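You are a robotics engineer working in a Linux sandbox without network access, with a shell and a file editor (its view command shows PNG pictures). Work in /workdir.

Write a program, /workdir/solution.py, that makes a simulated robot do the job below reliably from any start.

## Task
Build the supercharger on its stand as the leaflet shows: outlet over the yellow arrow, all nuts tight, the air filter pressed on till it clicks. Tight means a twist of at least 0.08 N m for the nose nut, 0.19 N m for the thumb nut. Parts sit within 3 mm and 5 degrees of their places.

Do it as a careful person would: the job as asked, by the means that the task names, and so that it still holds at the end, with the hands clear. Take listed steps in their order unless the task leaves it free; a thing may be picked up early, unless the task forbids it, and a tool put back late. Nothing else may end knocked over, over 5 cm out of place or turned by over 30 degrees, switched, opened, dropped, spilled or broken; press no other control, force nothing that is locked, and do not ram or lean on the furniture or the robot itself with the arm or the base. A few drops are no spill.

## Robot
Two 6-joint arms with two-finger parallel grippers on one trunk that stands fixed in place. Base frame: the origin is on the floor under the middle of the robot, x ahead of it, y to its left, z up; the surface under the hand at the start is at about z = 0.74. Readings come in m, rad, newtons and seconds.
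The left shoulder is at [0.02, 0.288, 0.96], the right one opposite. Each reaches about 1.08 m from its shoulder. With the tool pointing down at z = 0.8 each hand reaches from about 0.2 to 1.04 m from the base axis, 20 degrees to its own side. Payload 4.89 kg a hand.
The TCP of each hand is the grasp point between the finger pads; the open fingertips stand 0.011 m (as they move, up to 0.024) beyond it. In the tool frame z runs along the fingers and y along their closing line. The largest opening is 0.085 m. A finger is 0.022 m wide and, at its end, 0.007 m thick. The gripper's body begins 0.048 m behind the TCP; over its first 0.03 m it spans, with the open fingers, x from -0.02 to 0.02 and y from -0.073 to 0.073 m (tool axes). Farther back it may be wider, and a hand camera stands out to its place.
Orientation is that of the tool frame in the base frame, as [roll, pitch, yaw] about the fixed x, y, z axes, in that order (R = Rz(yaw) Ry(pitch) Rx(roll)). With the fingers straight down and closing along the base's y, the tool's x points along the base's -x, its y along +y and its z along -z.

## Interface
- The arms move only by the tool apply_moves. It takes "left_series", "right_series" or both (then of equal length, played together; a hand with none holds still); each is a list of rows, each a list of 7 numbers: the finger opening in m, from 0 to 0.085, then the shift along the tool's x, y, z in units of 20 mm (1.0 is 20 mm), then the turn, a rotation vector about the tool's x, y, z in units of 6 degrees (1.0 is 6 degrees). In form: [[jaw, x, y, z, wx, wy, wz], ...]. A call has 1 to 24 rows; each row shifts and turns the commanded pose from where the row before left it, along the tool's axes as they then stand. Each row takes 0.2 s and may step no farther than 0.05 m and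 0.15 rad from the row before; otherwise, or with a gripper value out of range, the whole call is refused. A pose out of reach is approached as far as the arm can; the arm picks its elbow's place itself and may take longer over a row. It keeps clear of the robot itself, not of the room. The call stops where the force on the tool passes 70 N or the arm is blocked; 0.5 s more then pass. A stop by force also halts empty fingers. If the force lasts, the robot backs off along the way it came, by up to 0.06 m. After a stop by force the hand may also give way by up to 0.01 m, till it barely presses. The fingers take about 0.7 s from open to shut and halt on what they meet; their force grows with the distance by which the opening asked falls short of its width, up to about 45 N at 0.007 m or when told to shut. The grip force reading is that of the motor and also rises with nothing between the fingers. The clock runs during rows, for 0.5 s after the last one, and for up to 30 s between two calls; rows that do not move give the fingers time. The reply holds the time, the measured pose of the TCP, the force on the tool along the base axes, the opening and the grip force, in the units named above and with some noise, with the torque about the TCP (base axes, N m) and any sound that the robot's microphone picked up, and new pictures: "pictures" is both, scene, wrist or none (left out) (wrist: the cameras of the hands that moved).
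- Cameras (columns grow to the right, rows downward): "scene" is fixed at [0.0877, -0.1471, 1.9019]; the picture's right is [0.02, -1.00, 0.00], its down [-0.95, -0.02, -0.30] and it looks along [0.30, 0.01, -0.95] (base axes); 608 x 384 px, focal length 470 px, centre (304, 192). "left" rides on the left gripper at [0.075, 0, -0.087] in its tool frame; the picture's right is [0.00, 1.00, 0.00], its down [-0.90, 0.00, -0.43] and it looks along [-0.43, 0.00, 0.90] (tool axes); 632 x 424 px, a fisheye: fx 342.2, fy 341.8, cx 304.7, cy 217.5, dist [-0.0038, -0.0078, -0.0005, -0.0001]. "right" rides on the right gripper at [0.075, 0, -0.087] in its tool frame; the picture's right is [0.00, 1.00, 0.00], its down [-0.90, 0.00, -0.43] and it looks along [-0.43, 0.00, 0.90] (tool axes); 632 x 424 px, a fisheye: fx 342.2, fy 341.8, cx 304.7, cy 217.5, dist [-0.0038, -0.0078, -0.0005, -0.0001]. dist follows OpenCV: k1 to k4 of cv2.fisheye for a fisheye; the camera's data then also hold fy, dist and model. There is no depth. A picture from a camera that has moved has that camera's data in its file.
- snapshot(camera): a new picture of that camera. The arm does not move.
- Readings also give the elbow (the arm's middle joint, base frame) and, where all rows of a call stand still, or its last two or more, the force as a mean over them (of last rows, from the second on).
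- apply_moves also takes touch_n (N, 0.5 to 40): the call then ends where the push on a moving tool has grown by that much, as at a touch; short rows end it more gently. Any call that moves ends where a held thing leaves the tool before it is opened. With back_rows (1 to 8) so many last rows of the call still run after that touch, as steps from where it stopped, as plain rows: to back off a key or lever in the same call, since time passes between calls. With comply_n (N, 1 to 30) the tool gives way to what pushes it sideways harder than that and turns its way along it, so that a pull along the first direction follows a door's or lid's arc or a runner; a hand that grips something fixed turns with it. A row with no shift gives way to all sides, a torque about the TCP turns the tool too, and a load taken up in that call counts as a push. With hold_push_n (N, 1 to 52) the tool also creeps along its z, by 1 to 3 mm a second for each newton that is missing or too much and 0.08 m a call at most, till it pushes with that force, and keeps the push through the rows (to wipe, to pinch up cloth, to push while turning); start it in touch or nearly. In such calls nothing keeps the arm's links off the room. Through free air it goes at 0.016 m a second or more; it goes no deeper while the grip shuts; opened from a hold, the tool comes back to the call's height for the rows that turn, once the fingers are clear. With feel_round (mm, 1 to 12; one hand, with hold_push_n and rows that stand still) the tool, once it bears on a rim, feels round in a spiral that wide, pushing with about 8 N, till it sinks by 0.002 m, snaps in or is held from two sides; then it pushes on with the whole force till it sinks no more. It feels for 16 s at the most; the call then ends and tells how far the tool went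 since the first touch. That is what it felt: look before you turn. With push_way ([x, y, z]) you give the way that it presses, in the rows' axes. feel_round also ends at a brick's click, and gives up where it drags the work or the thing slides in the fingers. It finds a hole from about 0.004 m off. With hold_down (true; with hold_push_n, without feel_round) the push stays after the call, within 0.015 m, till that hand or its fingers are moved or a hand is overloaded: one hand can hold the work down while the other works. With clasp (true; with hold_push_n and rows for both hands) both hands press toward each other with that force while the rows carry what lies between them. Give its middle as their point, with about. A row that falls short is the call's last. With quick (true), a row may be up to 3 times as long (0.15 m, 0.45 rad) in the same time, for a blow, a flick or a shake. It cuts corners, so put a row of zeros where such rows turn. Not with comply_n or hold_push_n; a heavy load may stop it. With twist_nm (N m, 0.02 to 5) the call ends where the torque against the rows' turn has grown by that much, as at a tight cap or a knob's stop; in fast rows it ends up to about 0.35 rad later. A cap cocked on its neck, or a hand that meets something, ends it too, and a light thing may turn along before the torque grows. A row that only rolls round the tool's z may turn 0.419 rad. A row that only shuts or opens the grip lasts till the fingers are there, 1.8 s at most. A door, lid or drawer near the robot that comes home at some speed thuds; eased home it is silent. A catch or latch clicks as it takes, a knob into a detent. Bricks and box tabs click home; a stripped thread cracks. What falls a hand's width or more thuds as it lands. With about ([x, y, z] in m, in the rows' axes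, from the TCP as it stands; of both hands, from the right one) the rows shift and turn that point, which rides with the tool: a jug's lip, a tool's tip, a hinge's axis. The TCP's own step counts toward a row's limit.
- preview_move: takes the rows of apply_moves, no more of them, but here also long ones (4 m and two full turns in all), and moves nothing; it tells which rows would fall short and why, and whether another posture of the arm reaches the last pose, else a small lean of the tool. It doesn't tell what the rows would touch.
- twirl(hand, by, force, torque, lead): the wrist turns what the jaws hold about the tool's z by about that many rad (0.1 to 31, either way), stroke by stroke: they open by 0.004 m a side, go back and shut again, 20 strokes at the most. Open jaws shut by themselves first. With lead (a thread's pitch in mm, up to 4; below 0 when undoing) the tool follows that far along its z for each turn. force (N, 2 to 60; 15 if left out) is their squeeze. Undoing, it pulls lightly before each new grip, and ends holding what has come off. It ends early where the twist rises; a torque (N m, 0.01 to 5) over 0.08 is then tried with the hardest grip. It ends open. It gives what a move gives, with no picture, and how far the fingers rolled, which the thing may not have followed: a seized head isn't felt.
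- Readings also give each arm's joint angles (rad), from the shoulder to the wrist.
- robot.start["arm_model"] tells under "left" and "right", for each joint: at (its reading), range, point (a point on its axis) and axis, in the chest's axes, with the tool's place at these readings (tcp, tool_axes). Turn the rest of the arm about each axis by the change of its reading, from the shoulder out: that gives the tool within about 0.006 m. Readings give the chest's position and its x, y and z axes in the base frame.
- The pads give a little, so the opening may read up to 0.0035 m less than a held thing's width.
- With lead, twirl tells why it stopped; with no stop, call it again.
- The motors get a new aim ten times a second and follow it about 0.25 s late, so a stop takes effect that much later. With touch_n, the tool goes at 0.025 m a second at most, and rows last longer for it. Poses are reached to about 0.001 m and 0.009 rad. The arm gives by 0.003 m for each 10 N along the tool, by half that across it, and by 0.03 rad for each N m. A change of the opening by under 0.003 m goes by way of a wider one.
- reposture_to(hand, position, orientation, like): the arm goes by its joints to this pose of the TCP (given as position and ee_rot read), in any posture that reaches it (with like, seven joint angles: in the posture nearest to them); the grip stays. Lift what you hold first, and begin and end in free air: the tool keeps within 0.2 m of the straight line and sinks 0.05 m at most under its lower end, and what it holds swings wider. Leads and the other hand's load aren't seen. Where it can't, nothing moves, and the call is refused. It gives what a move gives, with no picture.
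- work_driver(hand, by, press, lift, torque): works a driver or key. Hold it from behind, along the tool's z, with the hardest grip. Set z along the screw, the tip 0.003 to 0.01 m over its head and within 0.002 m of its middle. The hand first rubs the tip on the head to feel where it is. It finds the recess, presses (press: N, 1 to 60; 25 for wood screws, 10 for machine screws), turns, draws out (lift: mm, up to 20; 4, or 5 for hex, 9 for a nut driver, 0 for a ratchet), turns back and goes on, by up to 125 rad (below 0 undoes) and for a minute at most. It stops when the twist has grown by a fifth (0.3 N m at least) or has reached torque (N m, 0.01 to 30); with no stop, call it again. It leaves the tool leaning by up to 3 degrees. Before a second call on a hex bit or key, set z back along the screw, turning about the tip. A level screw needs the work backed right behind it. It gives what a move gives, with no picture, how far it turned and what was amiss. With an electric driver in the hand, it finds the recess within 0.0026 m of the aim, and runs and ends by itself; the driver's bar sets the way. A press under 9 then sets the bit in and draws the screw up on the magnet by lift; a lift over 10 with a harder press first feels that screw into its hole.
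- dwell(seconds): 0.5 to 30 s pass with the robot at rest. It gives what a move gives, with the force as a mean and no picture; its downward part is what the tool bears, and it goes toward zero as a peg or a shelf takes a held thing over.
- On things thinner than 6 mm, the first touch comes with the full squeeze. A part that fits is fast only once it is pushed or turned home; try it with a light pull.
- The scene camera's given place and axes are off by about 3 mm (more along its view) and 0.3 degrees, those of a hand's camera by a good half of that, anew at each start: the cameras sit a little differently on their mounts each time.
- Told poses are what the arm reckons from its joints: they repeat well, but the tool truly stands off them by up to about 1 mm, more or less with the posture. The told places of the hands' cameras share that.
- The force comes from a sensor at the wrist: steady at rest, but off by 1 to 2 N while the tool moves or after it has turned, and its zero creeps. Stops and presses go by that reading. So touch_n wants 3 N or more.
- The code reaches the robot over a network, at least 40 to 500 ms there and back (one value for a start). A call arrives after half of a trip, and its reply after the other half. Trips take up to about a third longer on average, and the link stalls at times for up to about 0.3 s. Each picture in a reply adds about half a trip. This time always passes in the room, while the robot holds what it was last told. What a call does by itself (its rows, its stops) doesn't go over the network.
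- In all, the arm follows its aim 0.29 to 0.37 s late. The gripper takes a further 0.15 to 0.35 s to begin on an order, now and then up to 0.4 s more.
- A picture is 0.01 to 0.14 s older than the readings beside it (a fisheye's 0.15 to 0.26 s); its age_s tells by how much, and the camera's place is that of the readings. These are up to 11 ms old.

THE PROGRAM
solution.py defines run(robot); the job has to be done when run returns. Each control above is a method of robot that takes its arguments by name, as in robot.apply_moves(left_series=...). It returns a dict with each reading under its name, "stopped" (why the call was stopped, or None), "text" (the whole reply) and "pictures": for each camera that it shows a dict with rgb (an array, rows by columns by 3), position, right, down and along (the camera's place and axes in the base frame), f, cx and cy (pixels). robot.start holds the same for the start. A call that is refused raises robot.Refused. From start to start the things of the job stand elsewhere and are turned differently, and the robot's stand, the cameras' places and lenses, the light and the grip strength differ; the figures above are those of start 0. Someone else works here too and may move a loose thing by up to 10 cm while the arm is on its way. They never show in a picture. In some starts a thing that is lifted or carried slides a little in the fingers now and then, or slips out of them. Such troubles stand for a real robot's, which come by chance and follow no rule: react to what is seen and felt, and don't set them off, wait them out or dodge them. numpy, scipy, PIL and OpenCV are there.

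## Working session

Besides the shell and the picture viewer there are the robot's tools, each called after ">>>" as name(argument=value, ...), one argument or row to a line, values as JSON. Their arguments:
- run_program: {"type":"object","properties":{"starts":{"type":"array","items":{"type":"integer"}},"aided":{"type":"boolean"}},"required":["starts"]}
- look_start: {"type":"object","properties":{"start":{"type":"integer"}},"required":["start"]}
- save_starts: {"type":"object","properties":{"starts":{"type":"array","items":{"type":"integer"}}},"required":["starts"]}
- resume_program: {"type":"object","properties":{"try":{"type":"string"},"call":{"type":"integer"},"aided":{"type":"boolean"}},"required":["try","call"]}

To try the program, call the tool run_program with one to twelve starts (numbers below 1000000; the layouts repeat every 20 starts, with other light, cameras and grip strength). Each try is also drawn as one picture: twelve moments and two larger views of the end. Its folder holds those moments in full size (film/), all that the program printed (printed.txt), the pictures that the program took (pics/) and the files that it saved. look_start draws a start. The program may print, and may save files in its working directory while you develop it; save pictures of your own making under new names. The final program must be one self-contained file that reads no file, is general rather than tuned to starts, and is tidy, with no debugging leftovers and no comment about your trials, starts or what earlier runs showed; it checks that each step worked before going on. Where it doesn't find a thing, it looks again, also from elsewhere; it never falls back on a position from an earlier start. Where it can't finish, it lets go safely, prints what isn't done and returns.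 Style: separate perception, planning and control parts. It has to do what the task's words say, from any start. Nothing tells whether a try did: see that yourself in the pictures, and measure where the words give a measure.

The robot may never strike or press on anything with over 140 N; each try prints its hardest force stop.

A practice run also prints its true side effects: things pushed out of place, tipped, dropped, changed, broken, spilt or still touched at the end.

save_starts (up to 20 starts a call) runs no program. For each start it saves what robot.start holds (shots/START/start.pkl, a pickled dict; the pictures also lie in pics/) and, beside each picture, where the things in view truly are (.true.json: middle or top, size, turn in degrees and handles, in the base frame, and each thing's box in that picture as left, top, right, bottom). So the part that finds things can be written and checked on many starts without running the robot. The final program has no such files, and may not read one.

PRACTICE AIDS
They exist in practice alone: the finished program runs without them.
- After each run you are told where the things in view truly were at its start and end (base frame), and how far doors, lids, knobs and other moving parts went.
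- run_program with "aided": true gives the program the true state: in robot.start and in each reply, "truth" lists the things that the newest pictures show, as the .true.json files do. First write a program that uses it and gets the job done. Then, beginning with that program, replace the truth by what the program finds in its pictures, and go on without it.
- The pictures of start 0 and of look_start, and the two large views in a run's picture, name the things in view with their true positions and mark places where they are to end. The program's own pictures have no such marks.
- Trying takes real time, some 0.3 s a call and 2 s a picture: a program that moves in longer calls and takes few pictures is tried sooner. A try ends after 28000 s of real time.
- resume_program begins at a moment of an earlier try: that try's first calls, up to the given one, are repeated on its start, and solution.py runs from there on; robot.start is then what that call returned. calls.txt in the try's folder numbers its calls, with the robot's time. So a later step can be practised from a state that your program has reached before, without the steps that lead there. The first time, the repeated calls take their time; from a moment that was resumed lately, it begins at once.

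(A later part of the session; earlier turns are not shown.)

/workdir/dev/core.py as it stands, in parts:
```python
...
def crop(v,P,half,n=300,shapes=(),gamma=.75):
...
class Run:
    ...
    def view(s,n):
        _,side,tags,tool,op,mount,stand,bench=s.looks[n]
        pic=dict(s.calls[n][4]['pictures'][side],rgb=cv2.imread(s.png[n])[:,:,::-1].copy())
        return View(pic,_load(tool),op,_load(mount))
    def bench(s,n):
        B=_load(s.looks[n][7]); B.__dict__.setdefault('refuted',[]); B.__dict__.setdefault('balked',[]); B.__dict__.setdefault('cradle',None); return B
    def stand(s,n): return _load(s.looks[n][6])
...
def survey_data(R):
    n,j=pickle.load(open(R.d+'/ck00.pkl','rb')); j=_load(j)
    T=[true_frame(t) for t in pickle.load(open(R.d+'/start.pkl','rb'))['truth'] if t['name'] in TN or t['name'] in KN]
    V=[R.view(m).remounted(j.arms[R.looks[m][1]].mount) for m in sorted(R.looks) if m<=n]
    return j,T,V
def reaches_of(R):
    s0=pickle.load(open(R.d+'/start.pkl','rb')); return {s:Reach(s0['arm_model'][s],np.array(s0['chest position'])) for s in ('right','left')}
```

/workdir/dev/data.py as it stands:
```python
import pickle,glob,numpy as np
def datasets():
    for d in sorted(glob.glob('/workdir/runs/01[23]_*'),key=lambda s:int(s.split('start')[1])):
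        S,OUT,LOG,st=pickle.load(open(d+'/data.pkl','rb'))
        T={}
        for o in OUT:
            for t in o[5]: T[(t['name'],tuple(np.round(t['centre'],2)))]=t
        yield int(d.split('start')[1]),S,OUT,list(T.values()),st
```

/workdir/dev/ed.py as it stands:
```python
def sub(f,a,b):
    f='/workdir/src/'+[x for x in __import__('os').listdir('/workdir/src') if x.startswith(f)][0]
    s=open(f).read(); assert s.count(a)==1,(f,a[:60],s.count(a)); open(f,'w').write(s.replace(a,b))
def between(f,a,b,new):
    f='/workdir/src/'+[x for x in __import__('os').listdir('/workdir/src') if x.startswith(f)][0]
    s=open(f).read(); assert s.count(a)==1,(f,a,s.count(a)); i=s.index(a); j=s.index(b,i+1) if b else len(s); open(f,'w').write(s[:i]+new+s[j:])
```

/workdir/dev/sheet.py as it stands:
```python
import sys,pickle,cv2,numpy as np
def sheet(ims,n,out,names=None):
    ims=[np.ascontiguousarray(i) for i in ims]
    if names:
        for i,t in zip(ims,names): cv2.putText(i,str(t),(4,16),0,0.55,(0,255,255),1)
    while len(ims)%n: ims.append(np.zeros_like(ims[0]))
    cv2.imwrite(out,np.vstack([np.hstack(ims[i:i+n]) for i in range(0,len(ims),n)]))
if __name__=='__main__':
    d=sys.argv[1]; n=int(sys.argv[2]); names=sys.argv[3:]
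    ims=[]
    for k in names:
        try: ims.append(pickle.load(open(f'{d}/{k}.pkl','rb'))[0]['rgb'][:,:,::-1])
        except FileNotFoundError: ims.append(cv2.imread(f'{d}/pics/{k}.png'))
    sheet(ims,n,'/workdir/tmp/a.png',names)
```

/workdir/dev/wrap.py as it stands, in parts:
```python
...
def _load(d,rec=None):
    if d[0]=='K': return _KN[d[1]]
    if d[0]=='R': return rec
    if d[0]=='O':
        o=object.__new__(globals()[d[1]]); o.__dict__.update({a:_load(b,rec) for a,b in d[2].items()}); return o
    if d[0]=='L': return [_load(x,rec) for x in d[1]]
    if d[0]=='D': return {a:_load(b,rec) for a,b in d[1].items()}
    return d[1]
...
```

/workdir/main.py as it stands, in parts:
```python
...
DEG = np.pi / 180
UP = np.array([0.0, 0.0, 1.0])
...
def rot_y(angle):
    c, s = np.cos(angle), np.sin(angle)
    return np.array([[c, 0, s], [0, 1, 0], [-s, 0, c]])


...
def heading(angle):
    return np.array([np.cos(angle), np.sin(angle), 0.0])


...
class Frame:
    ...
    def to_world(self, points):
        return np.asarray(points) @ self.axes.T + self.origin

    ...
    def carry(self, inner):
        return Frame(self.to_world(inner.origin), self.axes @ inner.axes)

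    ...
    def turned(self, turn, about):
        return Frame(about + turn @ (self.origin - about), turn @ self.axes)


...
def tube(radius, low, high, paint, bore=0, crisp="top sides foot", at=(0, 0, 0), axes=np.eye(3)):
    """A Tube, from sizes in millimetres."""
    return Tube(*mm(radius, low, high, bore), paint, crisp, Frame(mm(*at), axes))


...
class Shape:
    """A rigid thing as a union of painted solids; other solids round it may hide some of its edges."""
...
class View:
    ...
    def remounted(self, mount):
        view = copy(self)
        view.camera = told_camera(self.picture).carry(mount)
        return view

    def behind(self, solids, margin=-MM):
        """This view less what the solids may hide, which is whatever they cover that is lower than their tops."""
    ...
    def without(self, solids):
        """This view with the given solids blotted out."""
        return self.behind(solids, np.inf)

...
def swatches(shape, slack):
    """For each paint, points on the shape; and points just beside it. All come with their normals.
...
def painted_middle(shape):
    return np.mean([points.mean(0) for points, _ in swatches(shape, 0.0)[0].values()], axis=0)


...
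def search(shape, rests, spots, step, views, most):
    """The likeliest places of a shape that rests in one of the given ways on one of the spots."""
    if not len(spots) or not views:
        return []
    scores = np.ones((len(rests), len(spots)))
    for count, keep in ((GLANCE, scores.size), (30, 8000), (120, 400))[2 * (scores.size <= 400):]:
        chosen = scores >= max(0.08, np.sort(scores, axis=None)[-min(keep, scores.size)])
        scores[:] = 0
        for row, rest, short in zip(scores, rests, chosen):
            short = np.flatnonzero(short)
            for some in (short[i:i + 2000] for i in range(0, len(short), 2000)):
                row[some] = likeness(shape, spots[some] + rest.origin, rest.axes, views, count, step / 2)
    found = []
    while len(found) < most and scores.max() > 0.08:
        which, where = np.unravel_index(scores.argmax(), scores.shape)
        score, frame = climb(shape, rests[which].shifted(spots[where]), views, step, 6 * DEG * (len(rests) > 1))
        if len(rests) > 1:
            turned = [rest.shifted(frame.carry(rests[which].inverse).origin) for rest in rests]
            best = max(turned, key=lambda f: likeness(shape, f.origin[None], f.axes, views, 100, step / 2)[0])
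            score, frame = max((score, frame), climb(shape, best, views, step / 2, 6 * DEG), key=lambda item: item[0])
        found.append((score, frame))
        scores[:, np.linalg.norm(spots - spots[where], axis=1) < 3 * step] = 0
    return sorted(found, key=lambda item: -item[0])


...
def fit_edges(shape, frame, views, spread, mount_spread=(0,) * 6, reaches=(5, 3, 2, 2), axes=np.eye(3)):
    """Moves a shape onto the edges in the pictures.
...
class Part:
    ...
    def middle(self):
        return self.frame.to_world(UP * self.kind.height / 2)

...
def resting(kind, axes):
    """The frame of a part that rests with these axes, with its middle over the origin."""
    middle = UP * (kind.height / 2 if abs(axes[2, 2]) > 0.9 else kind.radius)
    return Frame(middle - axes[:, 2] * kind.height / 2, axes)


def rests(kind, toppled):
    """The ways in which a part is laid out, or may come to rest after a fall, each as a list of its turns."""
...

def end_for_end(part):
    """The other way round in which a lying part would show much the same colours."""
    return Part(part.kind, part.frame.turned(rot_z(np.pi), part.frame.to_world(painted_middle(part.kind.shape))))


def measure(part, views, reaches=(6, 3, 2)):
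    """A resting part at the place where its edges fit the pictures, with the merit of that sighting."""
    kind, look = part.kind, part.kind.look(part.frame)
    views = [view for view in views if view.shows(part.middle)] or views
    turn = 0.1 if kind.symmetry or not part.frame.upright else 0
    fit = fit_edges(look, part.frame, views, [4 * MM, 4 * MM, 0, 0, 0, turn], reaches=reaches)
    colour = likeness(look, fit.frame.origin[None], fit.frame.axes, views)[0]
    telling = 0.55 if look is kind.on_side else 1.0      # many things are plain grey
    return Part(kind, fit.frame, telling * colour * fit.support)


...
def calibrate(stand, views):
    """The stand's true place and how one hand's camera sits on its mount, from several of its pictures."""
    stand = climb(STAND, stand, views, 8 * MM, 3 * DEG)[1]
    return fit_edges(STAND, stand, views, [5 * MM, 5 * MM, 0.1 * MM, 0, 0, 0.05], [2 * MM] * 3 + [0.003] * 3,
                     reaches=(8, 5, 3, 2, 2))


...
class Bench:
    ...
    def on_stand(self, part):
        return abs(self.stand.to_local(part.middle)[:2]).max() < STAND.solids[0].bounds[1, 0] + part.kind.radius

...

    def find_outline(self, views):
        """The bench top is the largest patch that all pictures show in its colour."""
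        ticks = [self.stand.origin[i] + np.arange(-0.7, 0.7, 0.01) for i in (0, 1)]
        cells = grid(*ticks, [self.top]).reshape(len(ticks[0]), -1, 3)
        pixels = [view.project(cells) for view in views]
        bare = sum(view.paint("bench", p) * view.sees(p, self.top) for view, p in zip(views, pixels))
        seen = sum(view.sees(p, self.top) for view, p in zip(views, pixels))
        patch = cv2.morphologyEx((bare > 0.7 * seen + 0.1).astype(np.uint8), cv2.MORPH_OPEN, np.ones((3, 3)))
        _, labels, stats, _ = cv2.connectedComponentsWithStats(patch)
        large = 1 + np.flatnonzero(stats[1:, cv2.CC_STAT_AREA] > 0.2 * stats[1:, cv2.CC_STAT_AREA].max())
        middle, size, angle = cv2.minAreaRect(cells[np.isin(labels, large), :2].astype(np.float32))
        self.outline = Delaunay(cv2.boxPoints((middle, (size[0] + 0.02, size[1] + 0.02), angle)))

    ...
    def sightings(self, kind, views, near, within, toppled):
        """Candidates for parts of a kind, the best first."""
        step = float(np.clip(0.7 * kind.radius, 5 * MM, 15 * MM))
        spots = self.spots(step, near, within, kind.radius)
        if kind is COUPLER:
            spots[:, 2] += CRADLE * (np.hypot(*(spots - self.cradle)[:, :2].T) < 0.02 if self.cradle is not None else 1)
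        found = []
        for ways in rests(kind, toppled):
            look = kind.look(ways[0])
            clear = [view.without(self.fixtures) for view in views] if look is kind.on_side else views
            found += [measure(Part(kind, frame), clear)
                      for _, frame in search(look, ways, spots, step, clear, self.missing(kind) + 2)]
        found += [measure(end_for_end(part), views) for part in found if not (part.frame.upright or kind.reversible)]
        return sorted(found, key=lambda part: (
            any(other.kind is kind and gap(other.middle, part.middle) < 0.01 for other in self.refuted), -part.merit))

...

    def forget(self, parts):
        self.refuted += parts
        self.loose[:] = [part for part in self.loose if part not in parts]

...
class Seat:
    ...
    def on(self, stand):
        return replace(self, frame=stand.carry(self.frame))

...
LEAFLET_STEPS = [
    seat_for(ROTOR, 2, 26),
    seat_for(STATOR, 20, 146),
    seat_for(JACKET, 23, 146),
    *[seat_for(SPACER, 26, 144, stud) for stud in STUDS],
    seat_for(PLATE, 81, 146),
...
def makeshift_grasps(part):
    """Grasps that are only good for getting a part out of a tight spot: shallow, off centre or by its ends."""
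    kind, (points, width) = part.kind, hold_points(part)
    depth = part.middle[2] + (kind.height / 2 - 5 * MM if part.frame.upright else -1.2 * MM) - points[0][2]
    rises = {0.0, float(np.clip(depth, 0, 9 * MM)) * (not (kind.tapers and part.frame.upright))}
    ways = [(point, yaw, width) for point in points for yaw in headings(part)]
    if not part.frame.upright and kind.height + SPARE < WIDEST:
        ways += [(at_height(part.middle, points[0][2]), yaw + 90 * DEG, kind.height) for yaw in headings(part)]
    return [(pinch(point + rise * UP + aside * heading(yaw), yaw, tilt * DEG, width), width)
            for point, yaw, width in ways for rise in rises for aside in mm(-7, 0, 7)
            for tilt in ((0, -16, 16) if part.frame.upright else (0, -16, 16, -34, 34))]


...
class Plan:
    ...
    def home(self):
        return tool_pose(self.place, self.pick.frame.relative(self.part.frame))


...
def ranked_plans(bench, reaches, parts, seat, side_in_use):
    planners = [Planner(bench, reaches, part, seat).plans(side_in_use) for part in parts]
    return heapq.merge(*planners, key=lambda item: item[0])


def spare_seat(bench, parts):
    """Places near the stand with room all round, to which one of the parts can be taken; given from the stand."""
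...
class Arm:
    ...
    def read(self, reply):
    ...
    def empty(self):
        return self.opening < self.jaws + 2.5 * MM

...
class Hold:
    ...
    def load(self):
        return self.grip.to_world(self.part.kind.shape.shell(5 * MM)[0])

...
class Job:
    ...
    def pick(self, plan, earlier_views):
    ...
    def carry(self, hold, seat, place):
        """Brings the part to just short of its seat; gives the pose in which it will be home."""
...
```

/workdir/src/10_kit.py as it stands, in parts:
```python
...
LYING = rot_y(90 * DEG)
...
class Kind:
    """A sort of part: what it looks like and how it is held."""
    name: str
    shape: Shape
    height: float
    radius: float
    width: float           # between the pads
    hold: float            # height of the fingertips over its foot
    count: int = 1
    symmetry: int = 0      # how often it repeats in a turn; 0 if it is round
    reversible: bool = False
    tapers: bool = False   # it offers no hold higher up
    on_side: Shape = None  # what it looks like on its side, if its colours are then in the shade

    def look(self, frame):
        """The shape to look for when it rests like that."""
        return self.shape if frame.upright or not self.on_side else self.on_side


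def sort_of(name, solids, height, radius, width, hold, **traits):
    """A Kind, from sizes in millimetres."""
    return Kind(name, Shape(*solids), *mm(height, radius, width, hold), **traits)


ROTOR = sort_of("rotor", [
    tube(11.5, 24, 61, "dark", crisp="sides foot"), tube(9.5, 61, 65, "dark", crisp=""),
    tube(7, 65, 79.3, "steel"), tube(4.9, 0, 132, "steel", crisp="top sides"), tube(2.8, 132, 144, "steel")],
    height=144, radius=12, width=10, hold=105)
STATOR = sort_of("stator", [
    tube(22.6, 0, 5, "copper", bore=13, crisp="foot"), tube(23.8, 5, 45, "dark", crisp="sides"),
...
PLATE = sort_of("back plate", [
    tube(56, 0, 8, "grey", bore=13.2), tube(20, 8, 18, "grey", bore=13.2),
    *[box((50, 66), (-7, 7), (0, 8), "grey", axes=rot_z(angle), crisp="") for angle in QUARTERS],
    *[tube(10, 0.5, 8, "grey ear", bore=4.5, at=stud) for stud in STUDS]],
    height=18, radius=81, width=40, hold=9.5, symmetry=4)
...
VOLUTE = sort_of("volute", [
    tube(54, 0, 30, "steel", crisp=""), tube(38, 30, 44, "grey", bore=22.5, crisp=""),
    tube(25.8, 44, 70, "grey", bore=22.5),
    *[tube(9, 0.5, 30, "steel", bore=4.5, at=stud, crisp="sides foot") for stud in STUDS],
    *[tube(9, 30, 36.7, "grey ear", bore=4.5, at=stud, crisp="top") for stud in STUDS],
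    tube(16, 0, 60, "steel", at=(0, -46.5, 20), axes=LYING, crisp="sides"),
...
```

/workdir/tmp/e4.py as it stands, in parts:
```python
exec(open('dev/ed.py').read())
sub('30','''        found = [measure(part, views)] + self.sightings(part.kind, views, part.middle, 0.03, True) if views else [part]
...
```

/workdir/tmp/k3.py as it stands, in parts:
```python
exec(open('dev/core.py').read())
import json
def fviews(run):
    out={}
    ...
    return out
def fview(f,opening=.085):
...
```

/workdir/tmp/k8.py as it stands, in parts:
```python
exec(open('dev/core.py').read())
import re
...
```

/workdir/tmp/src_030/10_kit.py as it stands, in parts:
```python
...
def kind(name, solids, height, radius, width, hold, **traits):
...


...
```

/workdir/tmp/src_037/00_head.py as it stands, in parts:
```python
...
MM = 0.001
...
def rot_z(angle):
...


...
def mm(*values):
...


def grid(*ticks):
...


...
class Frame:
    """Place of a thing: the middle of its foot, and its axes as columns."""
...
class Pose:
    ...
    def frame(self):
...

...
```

View /workdir/tmp/a.png

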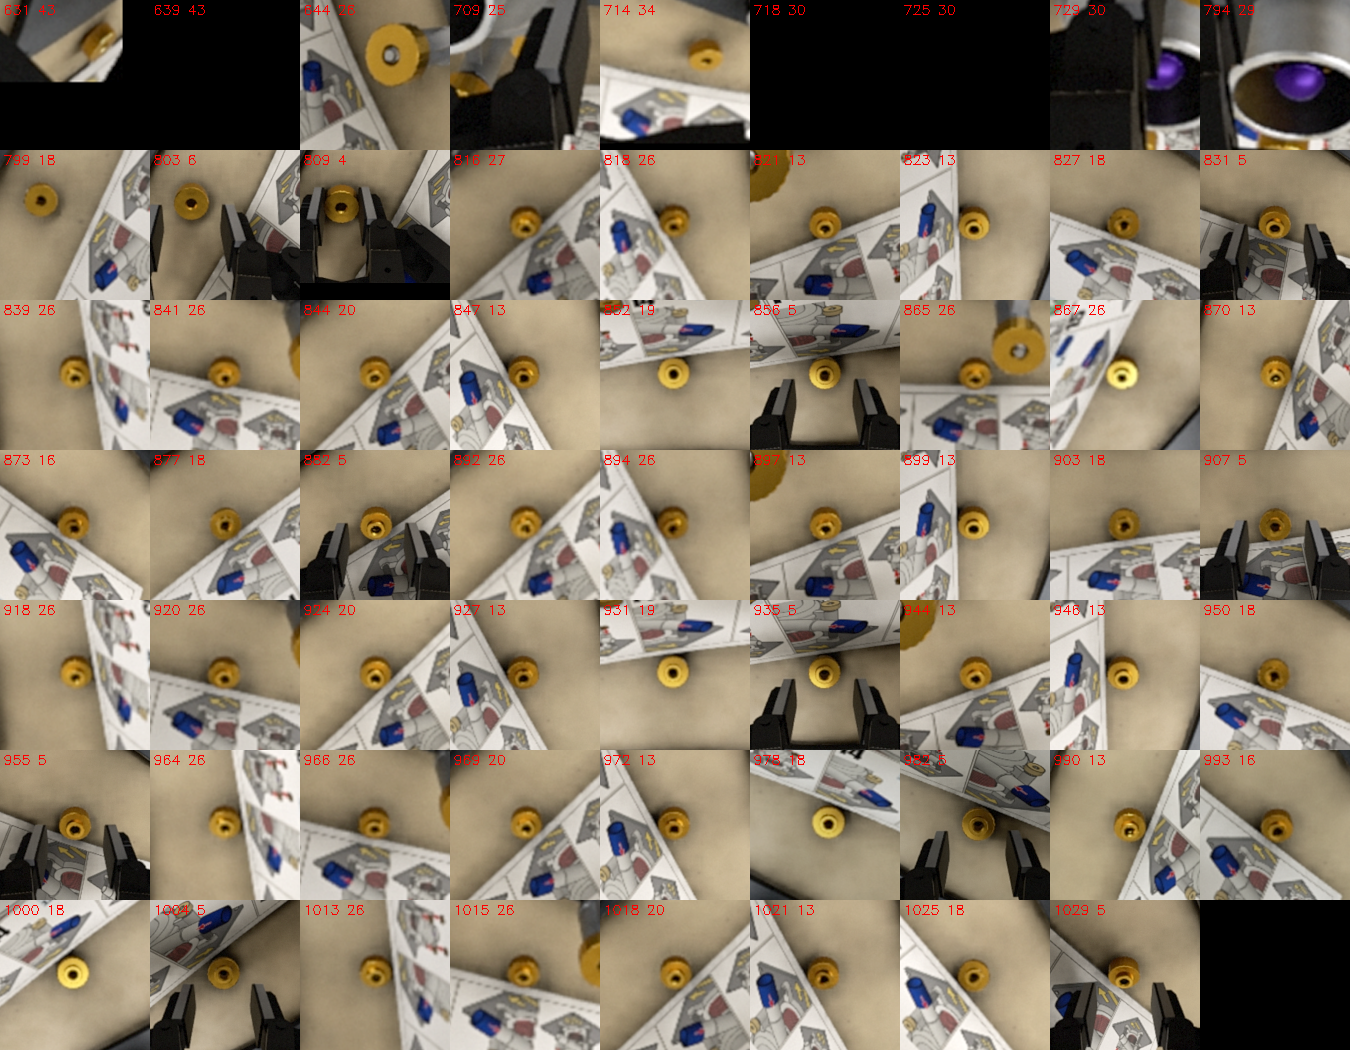

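```bash
cd /workdir && python3 - <<'E'
exec(open('dev/ed.py').read())
sub('40','''    rises = {0.0, float(np.clip(depth, 0, 9 * MM)) * (not (kind.tapers and part.frame.upright))}
''','''    narrows = part.frame.upright and (kind.tapers if part.frame.axes[2, 2] > 0 else not kind.reversible)
    rises = {0.0, 0.0 if narrows else float(np.clip(depth, 0, 9 * MM))}
''')
sub('30','''    fit = fit_edges(look, part.frame, views, [4 * MM, 4 * MM, 0, 0, 0, turn], reaches=reaches)
''','''    rise, pitch = (4 * MM, 0.08) if kind is ROTOR and turn else (0, 0)      # it is long enough to lie across things
    along = rot_z(np.arctan2(part.frame.axes[1, 2], part.frame.axes[0, 2]))
    fit = fit_edges(look, part.frame, views, [4 * MM, 4 * MM, rise, 0, pitch, turn], reaches=reaches, axes=along)
''')
sub('30','''    def find_outline(self, views):''','''    def perches(self, step, near, within, radius):
        """Places where a dropped part may stay on the assembly: across the bare housing, or on the back plate."""
        seated = {part.kind for part in self.seated}
        if not seated:
            levels, inner, outer = mm(20, 26), 0.0, 0.075
        elif PLATE in seated and VOLUTE not in seated:
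            levels, inner, outer = mm(89), 0.018 + radius, 0.056
        else:
            return np.empty((0, 3))
        spots = self.stand.origin + grid(*[np.arange(-outer, outer + step, step)] * 2, levels)
        out, off = (np.hypot(*(spots - middle)[:, :2].T) for middle in (self.stand.origin, near))
        return spots[(out >= inner) & (out <= outer) & (off <= within)]

    def find_outline(self, views):''')
sub('30','''        found = []
        for ways in rests(kind, toppled):''','''        if toppled:
            spots = np.vstack([spots, self.perches(step, near, within, kind.radius)])
        found = []
        for ways in rests(kind, toppled):''')
sub('30','''    def forget(self, parts):''','''    def search_assembly(self, kind, views):
        """Looks for a missing part on top of what has been built."""
        loose, seated = ([solid for part in parts for solid in part.solids] for parts in (self.loose, self.seated))
        views = [view.without(loose).behind(self.fixtures + seated) for view in views]
        self.loose += [replace(part, sure=False) for part in self.sightings(kind, views, self.stand.origin, 0.075, True)
                       if part.merit > self.PLAIN and part.middle[2] - part.kind.radius > self.top + 0.015][:1]

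    def forget(self, parts):''')
E
sed -n 60,68p src/00_head.py
cat > tmp/m3.py <<'E'
exec(open('tmp/k3.py').read())
F=fviews('037_start113'); ns=[n for n in sorted(F) if n>=68]
V={n:fview(F[n]) for n in ns[:24]}
R=Run('036_start83'); B=R.bench(max(R.looks)); B.loose=[]; B.seated=[]; B.rack=None; B.leaflet=None
B.stand=Frame(np.array([.54,.05,.74])); 
fit=calibrate(B.stand,[fview(F[n]) for n in (29,32,34,38,40,43)]); B.stand=fit.frame; print(fit.frame.origin,fit.support)
for a in range(0,22):
    vs=[V[n].remounted(fit.mount) if 'left' in F[n] else V[n] for n in ns[a:a+2]]
    B.loose=[]; t=time.time(); B.search_assembly(ROTOR,vs)
    vv=[v.behind(B.fixtures) for v in vs]
    print(ns[a:a+2],[(p.middle*1e3,p.frame.axes[:,2],round(p.merit,2)) for p in B.loose],[round(p.merit,2) for p in B.sightings(ROTOR,vv,B.stand.origin,.075,True)],'%.1f'%(time.time()-t))
E
python3 tmp/m3.py
```

```text
def mm(*values):
    return np.array(values, float) * MM


def grid(*ticks):
    return np.stack(np.meshgrid(*ticks, indexing="ij"), -1).reshape(-1, len(ticks))


[0.54 0.05 0.74] 0.8860859282617265
[68, 72] [(array([527.86,  32.66, 775.73]), array([-0.5 , -0.87,  0.05]), np.float64(0.36))] [np.float64(0.3), np.float64(0.23), np.float64(0.23), np.float64(0.21)] 1.2
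[72, 76] [] [np.float64(0.27), np.float64(0.26), np.float64(0.23), np.float64(0.22), np.float64(0.22), np.float64(0.21)] 1.3
[76, 79] [] [np.float64(0.28), np.float64(0.21), np.float64(0.19), np.float64(0.16), np.float64(0.14), np.float64(0.11)] 1.3
[79, 82] [] [np.float64(0.28), np.float64(0.23), np.float64(0.23), np.float64(0.15), np.float64(0.08), np.float64(0.06)] 1.4
[82, 85] [] [np.float64(0.22), np.float64(0.19), np.float64(0.19), np.float64(0.18), np.float64(0.1), np.float64(0.0)] 1.3
[85, 88] [(array([538.22,  85.5 , 771.16]), array([ 0.12,  0.99, -0.01]), np.float64(0.31))] [np.float64(0.31), np.float64(0.29), np.float64(0.24), np.float64(0.17)] 1.0
[88, 90] [(array([554.19,  81.37, 768.18]), array([ 0.39,  0.92, -0.06]), np.float64(0.39))] [np.float64(0.39), np.float64(0.29), np.float64(0.2), np.float64(0.17)] 1.1
[90, 96] [(array([519.73,  45.34, 769.59]), array([-0.83, -0.55, -0.07]), np.float64(0.31))] [np.float64(0.22), np.float64(0.2), np.float64(0.16), np.float64(0.11)] 1.1
[96, 98] [] [np.float64(0.2), np.float64(0.19), np.float64(0.17), np.float64(0.14), np.float64(0.12), np.float64(0.12)] 1.1
[98, 100] [] [np.float64(0.25), np.float64(0.25), np.float64(0.23), np.float64(0.2), np.float64(0.17), np.float64(0.14)] 1.2
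[100, 106] [(array([550.93,  85.57, 772.76]), array([ 0.29,  0.95, -0.06]), np.float64(0.31))] [np.float64(0.31), np.float64(0.17), np.float64(0.1), np.float64(0.09)] 1.1
[106, 108] [(array([533.01,  33.64, 773.13]), array([-0.55, -0.84, -0.01]), np.float64(0.31))] [np.float64(0.31), np.float64(0.28), np.float64(0.21), np.float64(0.19)] 1.1
[108, 112] [(array([531.75,  34.47, 772.17]), array([-0.57, -0.82, -0.04]), np.float64(0.38))] [np.float64(0.38), np.float64(0.3), np.float64(0.27), np.float64(0.24)] 1.0
[112, 114] [] [np.float64(0.29), np.float64(0.28), np.float64(0.26), np.float64(0.25), np.float64(0.24), np.float64(0.12)] 1.1
[114, 116] [] [np.float64(0.24), np.float64(0.23), np.float64(0.17), np.float64(0.15), np.float64(0.15), np.float64(0.09)] 1.1
[116, 122] [] [np.float64(0.22), np.float64(0.2), np.float64(0.13), np.float64(0.1), np.float64(0.1), np.float64(0.07)] 0.8
[122, 124] [(array([521.92,  35.3 , 774.73]), array([-0.67, -0.74,  0.  ]), np.float64(0.41))] [np.float64(0.41), np.float64(0.33), np.float64(0.28), np.float64(0.26)] 0.7
[124, 126] [] [np.float64(0.27), np.float64(0.25), np.float64(0.25), np.float64(0.24), np.float64(0.13), np.float64(0.12)] 1.3
[126, 132] [] [np.float64(0.27), np.float64(0.22), np.float64(0.21), np.float64(0.19), np.float64(0.1), np.float64(0.09)] 1.2
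[132, 134] [(array([526.75,  37.28, 775.66]), array([-0.69, -0.72, -0.01]), np.float64(0.35))] [np.float64(0.39), np.float64(0.35), np.float64(0.22), np.float64(0.17)] 1.0
[134, 138] [] [np.float64(0.37), np.float64(0.28), np.float64(0.26), np.float64(0.19), np.float64(0.18), np.float64(0.05)] 1.2
[138, 140] [] [np.float64(0.29), np.float64(0.26), np.float64(0.23), np.float64(0.23), np.float64(0.13), np.float64(0.0)] 1.2
```

```bash
cd /workdir && cat > tmp/m4.py <<'E'
exec(open('tmp/k3.py').read())
F=fviews('037_start113'); ns=[n for n in sorted(F) if n>=68]
stand=Frame(np.array([.54,.05,.74])); fit=calibrate(stand,[fview(F[n]) for n in (29,32,34,38,40,43)])
V=[fview(F[n]).remounted(fit.mount) for n in (68,72,76,79,82)]
best=None
for a in np.arange(-135,-115,3)*DEG:
    f=Frame(np.array([.528,.033,.76]),rot_z(a)).carry(resting(ROTOR,LYING)); p=measure(Part(ROTOR,f),V); p=measure(p,V)
    print(round(a/DEG),p.middle*1e3,p.frame.axes[:,2],p.merit,fit_edges(ROTOR.shape,p.frame,V,[1e-4,0,0,0,0,0],reaches=(2,)).support)
    best=max(best or p,p,key=lambda p:p.merit)
ims=[crop(v,best.middle,.085,420,[(ROTOR.shape,best.frame)]*k) for k in (0,1) for v in V[:3]]
cv2.imwrite('tmp/a.png',np.vstack([np.hstack(ims[:3]),np.hstack(ims[3:])]))
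E
rm -f tmp/a.png; python3 tmp/m4.py
```

```text
-135 [527.79  33.06 772.01] [-0.7  -0.71  0.01] 0.17562403166297275 0.4793875147232038
-132 [528.32  33.13 771.8 ] [-0.65 -0.76 -0.03] 0.1821393984868449 0.46245530393325385
-129 [527.74  33.17 772.09] [-0.59 -0.8   0.  ] 0.22872364305759138 0.4988179669030733
-126 [526.91  33.53 773.21] [-0.55 -0.84 -0.02] 0.268596962262749 0.6275695284159613
-123 [527.98  33.58 771.67] [-0.52 -0.85 -0.07] 0.3500374799449997 0.7779126213592233
-120 [527.97  33.57 771.7 ] [-0.52 -0.85 -0.06] 0.35266459568314923 0.7869249394673123
-117 [528.65  32.92 772.59] [-0.49 -0.87 -0.04] 0.31477580962566415 0.7061668681983071
```

View /workdir/tmp/a.png

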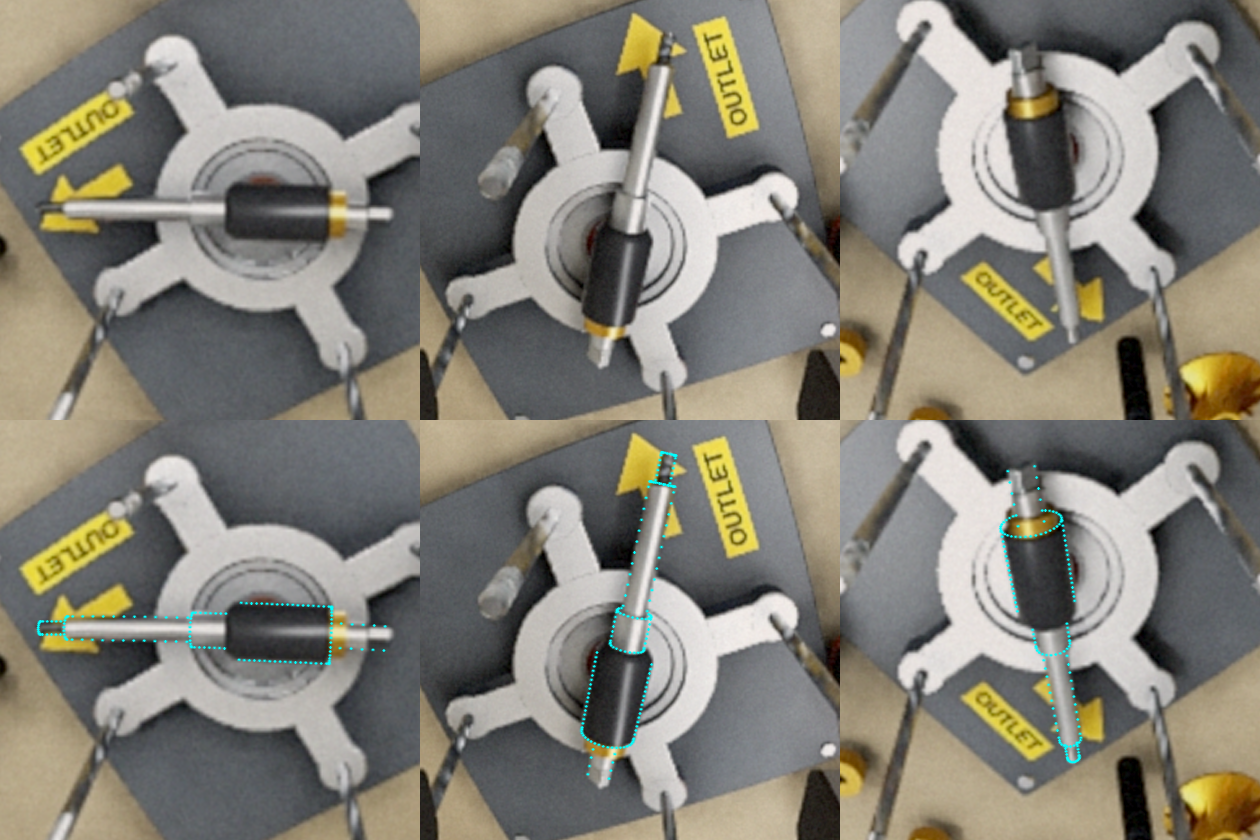

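```bash
cd /workdir && python3 - <<'E'
exec(open('dev/ed.py').read())
between('10','''ROTOR = sort_of(''','''STATOR = sort_of(''','''ROTOR_SOLIDS = [
    tube(11.5, 24, 61, "dark", crisp="sides foot"), tube(9.5, 61, 65, "dark", crisp=""),
    tube(7, 65, 79.3, "steel"), tube(4.9, 0, 132, "steel", crisp="top sides"), tube(2.8, 132, 144, "steel")]
ROTOR = sort_of("rotor", ROTOR_SOLIDS, height=144, radius=12, width=10, hold=105,
                on_side=Shape(*ROTOR_SOLIDS, tube(9.8, 18, 24, "gold", crisp="sides foot")))
''')
sub('10','''# what it looks like on its side, if its colours are then in the shade''','''# what it looks like on its side, if other colours show then''')
between('30','''def end_for_end(part):''','''def measure(''','''def swivels(part):
    """The other ways in which a lying part would show much the same colours: end for end, or turned a little."""
    angles = np.arange(-18, 19, 6) * DEG if part.kind is ROTOR else [] if part.kind.reversible else [np.pi]
    pivot = part.frame.to_world(painted_middle(part.kind.shape))
    return [Part(part.kind, part.frame.turned(rot_z(angle), pivot)) for angle in angles]


def drab(shape):
    """Whether a shape is plain grey, like many other things."""
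    return set(swatches(shape, 0.0)[0]) == {"grey"}


''')
sub('30','''    telling = 0.55 if look is kind.on_side else 1.0      # many things are plain grey
    return Part(kind, fit.frame, telling * colour * fit.support)
''','''    return Part(kind, fit.frame, colour * fit.support * (0.55 if drab(look) else 1))
''')
sub('30','''for view in views] if look is kind.on_side else views''','''for view in views] if drab(look) else views''')
sub('30','''        found += [measure(end_for_end(part), views) for part in found if not (part.frame.upright or kind.reversible)]
''','''        found += [measure(other, views) for part in found if not part.frame.upright for other in swivels(part)]
''')
E
sed -i 's/\[round(p.merit,2) for p in B.sightings(ROTOR,vv,B.stand.origin,.075,True)\]/[(round(float(p.merit),2),round(np.arctan2(p.frame.axes[1,2],p.frame.axes[0,2])\/DEG)) for p in B.sightings(ROTOR,vv,B.stand.origin,.075,True)[:3]]/; s/range(0,22)/range(0,22,2)/' tmp/m3.py; python3 tmp/m3.py
cat > tmp/m5.py <<'E'
exec(open('dev/core.py').read())
rng=np.random.default_rng(0)
for run in ('036_start83','036_start99','036_start86'):
    R=Run(run); j,T,V=None,None,None
    n,j=pickle.load(open(R.d+'/ck00.pkl','rb')); j=_load(j); B=j.bench; reaches=reaches_of(R)
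    B.loose=[p for p in B.loose if p.kind is not ROTOR and not B.on_stand(p)]; base=list(B.loose)
    seat=LEAFLET_STEPS[0].on(B.stand)
    for case in range(6):
        a=rng.uniform(0,2*np.pi)
        if case<4: a=(45+90*case+rng.uniform(-25,25))*DEG; mid=B.stand.origin+.021*heading(a)+.02*UP
        else: mid=spare_seat(B,[Part(ROTOR,B.stand)]).on(B.stand).frame.origin
        part=Part(ROTOR,Frame(mid,rot_z(a)@rot_y(3*DEG*(case<4))).carry(resting(ROTOR,LYING))); B.loose=base+[part]; t=time.time()
        p=next(ranked_plans(B,reaches,[part],seat,'left'),None); out='direct %s'%(p and '%.1f %s tilt %.0f>%.0f'%(p[0],p[1].side,p[1].pick.tilt/DEG,p[1].home.tilt/DEG))
        if not p:
            for tip in (True,False):
                p=next(ranked_plans(B,reaches,[part],replace(spare_seat(B,[part]),tipping=tip).on(B.stand),'left'),None); out+=' | tip%d %s'%(tip,p and '%.1f tilt %.0f'%(p[0],p[1].pick.tilt/DEG))
        print(run,case,round(a/DEG),out,'%.0fs'%(time.time()-t))
E
python3 tmp/m5.py
```

```text
[0.54 0.05 0.74] 0.8860859282617265
[68, 72] [(array([527.82,  33.65, 771.63]), array([-0.51, -0.85, -0.06]), np.float64(0.46))] [(0.46, -121), (0.31, -114), (0.31, -124)] 2.8
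[76, 79] [(array([527.82,  32.3 , 776.13]), array([-0.51, -0.86,  0.02]), np.float64(0.31))] [(0.31, -121), (0.29, -125), (0.26, -115)] 3.2
[82, 85] [(array([526.51,  36.56, 768.13]), array([-0.59, -0.81, -0.09]), np.float64(0.32))] [(0.32, -126), (0.32, -125), (0.29, -120)] 2.4
[88, 90] [] [(0.28, -3), (0.28, -4), (0.25, 12)] 3.2
[96, 98] [] [(0.21, 45), (0.21, 62), (0.21, 27)] 2.8
[100, 106] [] [(0.24, 19), (0.23, 12), (0.22, 25)] 3.3
[108, 112] [(array([530.02,  35.41, 773.1 ]), array([-0.51, -0.86, -0.04]), np.float64(0.46))] [(0.46, -121), (0.34, -114), (0.3, -125)] 2.4
[114, 116] [] [(0.2, 47), (0.19, 49), (0.19, 32)] 3.0
[122, 124] [(array([513.02,  26.35, 768.5 ]), array([ 0.94,  0.34, -0.07]), np.float64(0.33))] [(0.26, 6), (0.24, -5), (0.23, -5)] 1.6
[126, 132] [] [(0.12, 60), (0.11, 76), (0.11, 73)] 3.0
[134, 138] [] [(0.21, 36), (0.2, 37), (0.17, 32)] 2.9
036_start83 0 33 direct None | tip1 None | tip0 5.3 tilt -45 1s
036_start83 1 111 direct None | tip1 None | tip0 None 1s
036_start83 2 246 direct None | tip1 None | tip0 None 1s
036_start83 3 326 direct None | tip1 None | tip0 8.9 tilt -34 1s
036_start83 4 196 direct None | tip1 None | tip0 0.9 tilt 0 0s
036_start83 5 337 direct 4.8 left tilt -51>39 0s
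036_start99 0 20 direct None | tip1 None | tip0 None 1s
036_start99 1 112 direct None | tip1 None | tip0 None 1s
036_start99 2 209 direct None | tip1 None | tip0 7.3 tilt -45 1s
036_start99 3 317 direct None | tip1 None | tip0 6.5 tilt -30 1s
036_start99 4 108 direct None | tip1 None | tip0 1.2 tilt 0 0s
036_start99 5 152 direct None | tip1 None | tip0 1.0 tilt 0 0s
036_start86 0 26 direct None | tip1 None | tip0 None 1s
036_start86 1 142 direct 6.9 left tilt 51>-42 1s
036_start86 2 219 direct 6.3 left tilt -51>42 0s
036_start86 3 339 direct None | tip1 None | tip0 None 1s
036_start86 4 247 direct None | tip1 None | tip0 1.8 tilt 0 1s
036_start86 5 234 direct None | tip1 None | tip0 1.7 tilt -15 0s
```

```bash
cd /workdir && ls && ls src tmp | head -80 && cat mk.sh && diff -r src tmp/src_037 | head -200
```

```text
__pycache__
dev
main.py
mk.sh
pics
runs
shots
solution.py
src
start0
tmp
src:
00_head.py
10_kit.py
20_see.py
30_bench.py
40_plan.py
50_control.py
60_job.py

tmp:
a.png
a.py
al.pkl
al.py
al2.py
all0.png
all1.png
b.png
cache.py
cal.pkl
calL.pkl
calR.pkl
ck.py
ck2.py
ck_0.pkl
ck_12.pkl
col.py
d.py
d2.py
d3.py
d4.py
d5.py
d6.py
d7.py
d8.py
d9.py
e1.py
e2.py
e3.py
e4.py
ed1.py
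ed2.py
ed3.py
ed4.py
fix.pkl
g.py
g2.py
gr.out
gr.py
hist.py
j1.py
j2.py
k1.py
k10.py
k2.py
k3.py
k4.py
k5.py
k6.py
k7.py
k8.py
k9.py
left.png
lim.py
log.py
m.py
m1.py
m2.py
m3.py
m4.py
m5.py
mem.txt
mer.py
neg.py
o1
o2
p.py
p1.txt
p2.py
p2.txt
#!/bin/bash
# ./mk.sh final | ./mk.sh 'dict(stop=3)' [extra.py]
cd /workdir; cat src/*.py > main.py
if [ "$1" = final ]; then cp main.py solution.py; else { cat main.py; echo; [ -n "$2" ] && cat "$2"; echo "CFG=${1:-dict()}"; cat dev/wrap.py; } > solution.py; fi
python3 -m py_compile solution.py && python3 -m pyflakes main.py 2>/dev/null; wc -l main.py
diff -r src/10_kit.py tmp/src_037/10_kit.py
49c49
<     on_side: Shape = None  # what it looks like on its side, if other colours show then
---
>     on_side: Shape = None  # what it looks like on its side, if its colours are then in the shade
61c61
< ROTOR_SOLIDS = [
---
> ROTOR = sort_of("rotor", [
63,65c63,64
<     tube(7, 65, 79.3, "steel"), tube(4.9, 0, 132, "steel", crisp="top sides"), tube(2.8, 132, 144, "steel")]
< ROTOR = sort_of("rotor", ROTOR_SOLIDS, height=144, radius=12, width=10, hold=105,
<                 on_side=Shape(*ROTOR_SOLIDS, tube(9.8, 18, 24, "gold", crisp="sides foot")))
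---
>     tube(7, 65, 79.3, "steel"), tube(4.9, 0, 132, "steel", crisp="top sides"), tube(2.8, 132, 144, "steel")],
>     height=144, radius=12, width=10, hold=105)
diff -r src/30_bench.py tmp/src_037/30_bench.py
40,49c40,42
< def swivels(part):
<     """The other ways in which a lying part would show much the same colours: end for end, or turned a little."""
<     angles = np.arange(-18, 19, 6) * DEG if part.kind is ROTOR else [] if part.kind.reversible else [np.pi]
<     pivot = part.frame.to_world(painted_middle(part.kind.shape))
<     return [Part(part.kind, part.frame.turned(rot_z(angle), pivot)) for angle in angles]
< 
< 
< def drab(shape):
<     """Whether a shape is plain grey, like many other things."""
<     return set(swatches(shape, 0.0)[0]) == {"grey"}
---
> def end_for_end(part):
>     """The other way round in which a lying part would show much the same colours."""
>     return Part(part.kind, part.frame.turned(rot_z(np.pi), part.frame.to_world(painted_middle(part.kind.shape))))
57,59c50
<     rise, pitch = (4 * MM, 0.08) if kind is ROTOR and turn else (0, 0)      # it is long enough to lie across things
<     along = rot_z(np.arctan2(part.frame.axes[1, 2], part.frame.axes[0, 2]))
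<     fit = fit_edges(look, part.frame, views, [4 * MM, 4 * MM, rise, 0, pitch, turn], reaches=reaches, axes=along)
---
>     fit = fit_edges(look, part.frame, views, [4 * MM, 4 * MM, 0, 0, 0, turn], reaches=reaches)
61c52,53
<     return Part(kind, fit.frame, colour * fit.support * (0.55 if drab(look) else 1))
---
>     telling = 0.55 if look is kind.on_side else 1.0      # many things are plain grey
>     return Part(kind, fit.frame, telling * colour * fit.support)
196,208d187
<     def perches(self, step, near, within, radius):
<         """Places where a dropped part may stay on the assembly: across the bare housing, or on the back plate."""
<         seated = {part.kind for part in self.seated}
<         if not seated:
<             levels, inner, outer = mm(20, 26), 0.0, 0.075
<         elif PLATE in seated and VOLUTE not in seated:
<             levels, inner, outer = mm(89), 0.018 + radius, 0.056
<         else:
<             return np.empty((0, 3))
<         spots = self.stand.origin + grid(*[np.arange(-outer, outer + step, step)] * 2, levels)
<         out, off = (np.hypot(*(spots - middle)[:, :2].T) for middle in (self.stand.origin, near))
<         return spots[(out >= inner) & (out <= outer) & (off <= within)]
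< 
247,248d225
<         if toppled:
<             spots = np.vstack([spots, self.perches(step, near, within, kind.radius)])
252c229
<             clear = [view.without(self.fixtures) for view in views] if drab(look) else views
---
>             clear = [view.without(self.fixtures) for view in views] if look is kind.on_side else views
255c232
<         found += [measure(other, views) for part in found if not part.frame.upright for other in swivels(part)]
---
>         found += [measure(end_for_end(part), views) for part in found if not (part.frame.upright or kind.reversible)]
272,278d248
< 
<     def search_assembly(self, kind, views):
<         """Looks for a missing part on top of what has been built."""
<         loose, seated = ([solid for part in parts for solid in part.solids] for parts in (self.loose, self.seated))
<         views = [view.without(loose).behind(self.fixtures + seated) for view in views]
<         self.loose += [replace(part, sure=False) for part in self.sightings(kind, views, self.stand.origin, 0.075, True)
<                        if part.merit > self.PLAIN and part.middle[2] - part.kind.radius > self.top + 0.015][:1]
diff -r src/40_plan.py tmp/src_037/40_plan.py
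260,261c260
<     narrows = part.frame.upright and (kind.tapers if part.frame.axes[2, 2] > 0 else not kind.reversible)
<     rises = {0.0, 0.0 if narrows else float(np.clip(depth, 0, 9 * MM))}
---
>     rises = {0.0, float(np.clip(depth, 0, 9 * MM)) * (not (kind.tapers and part.frame.upright))}
```

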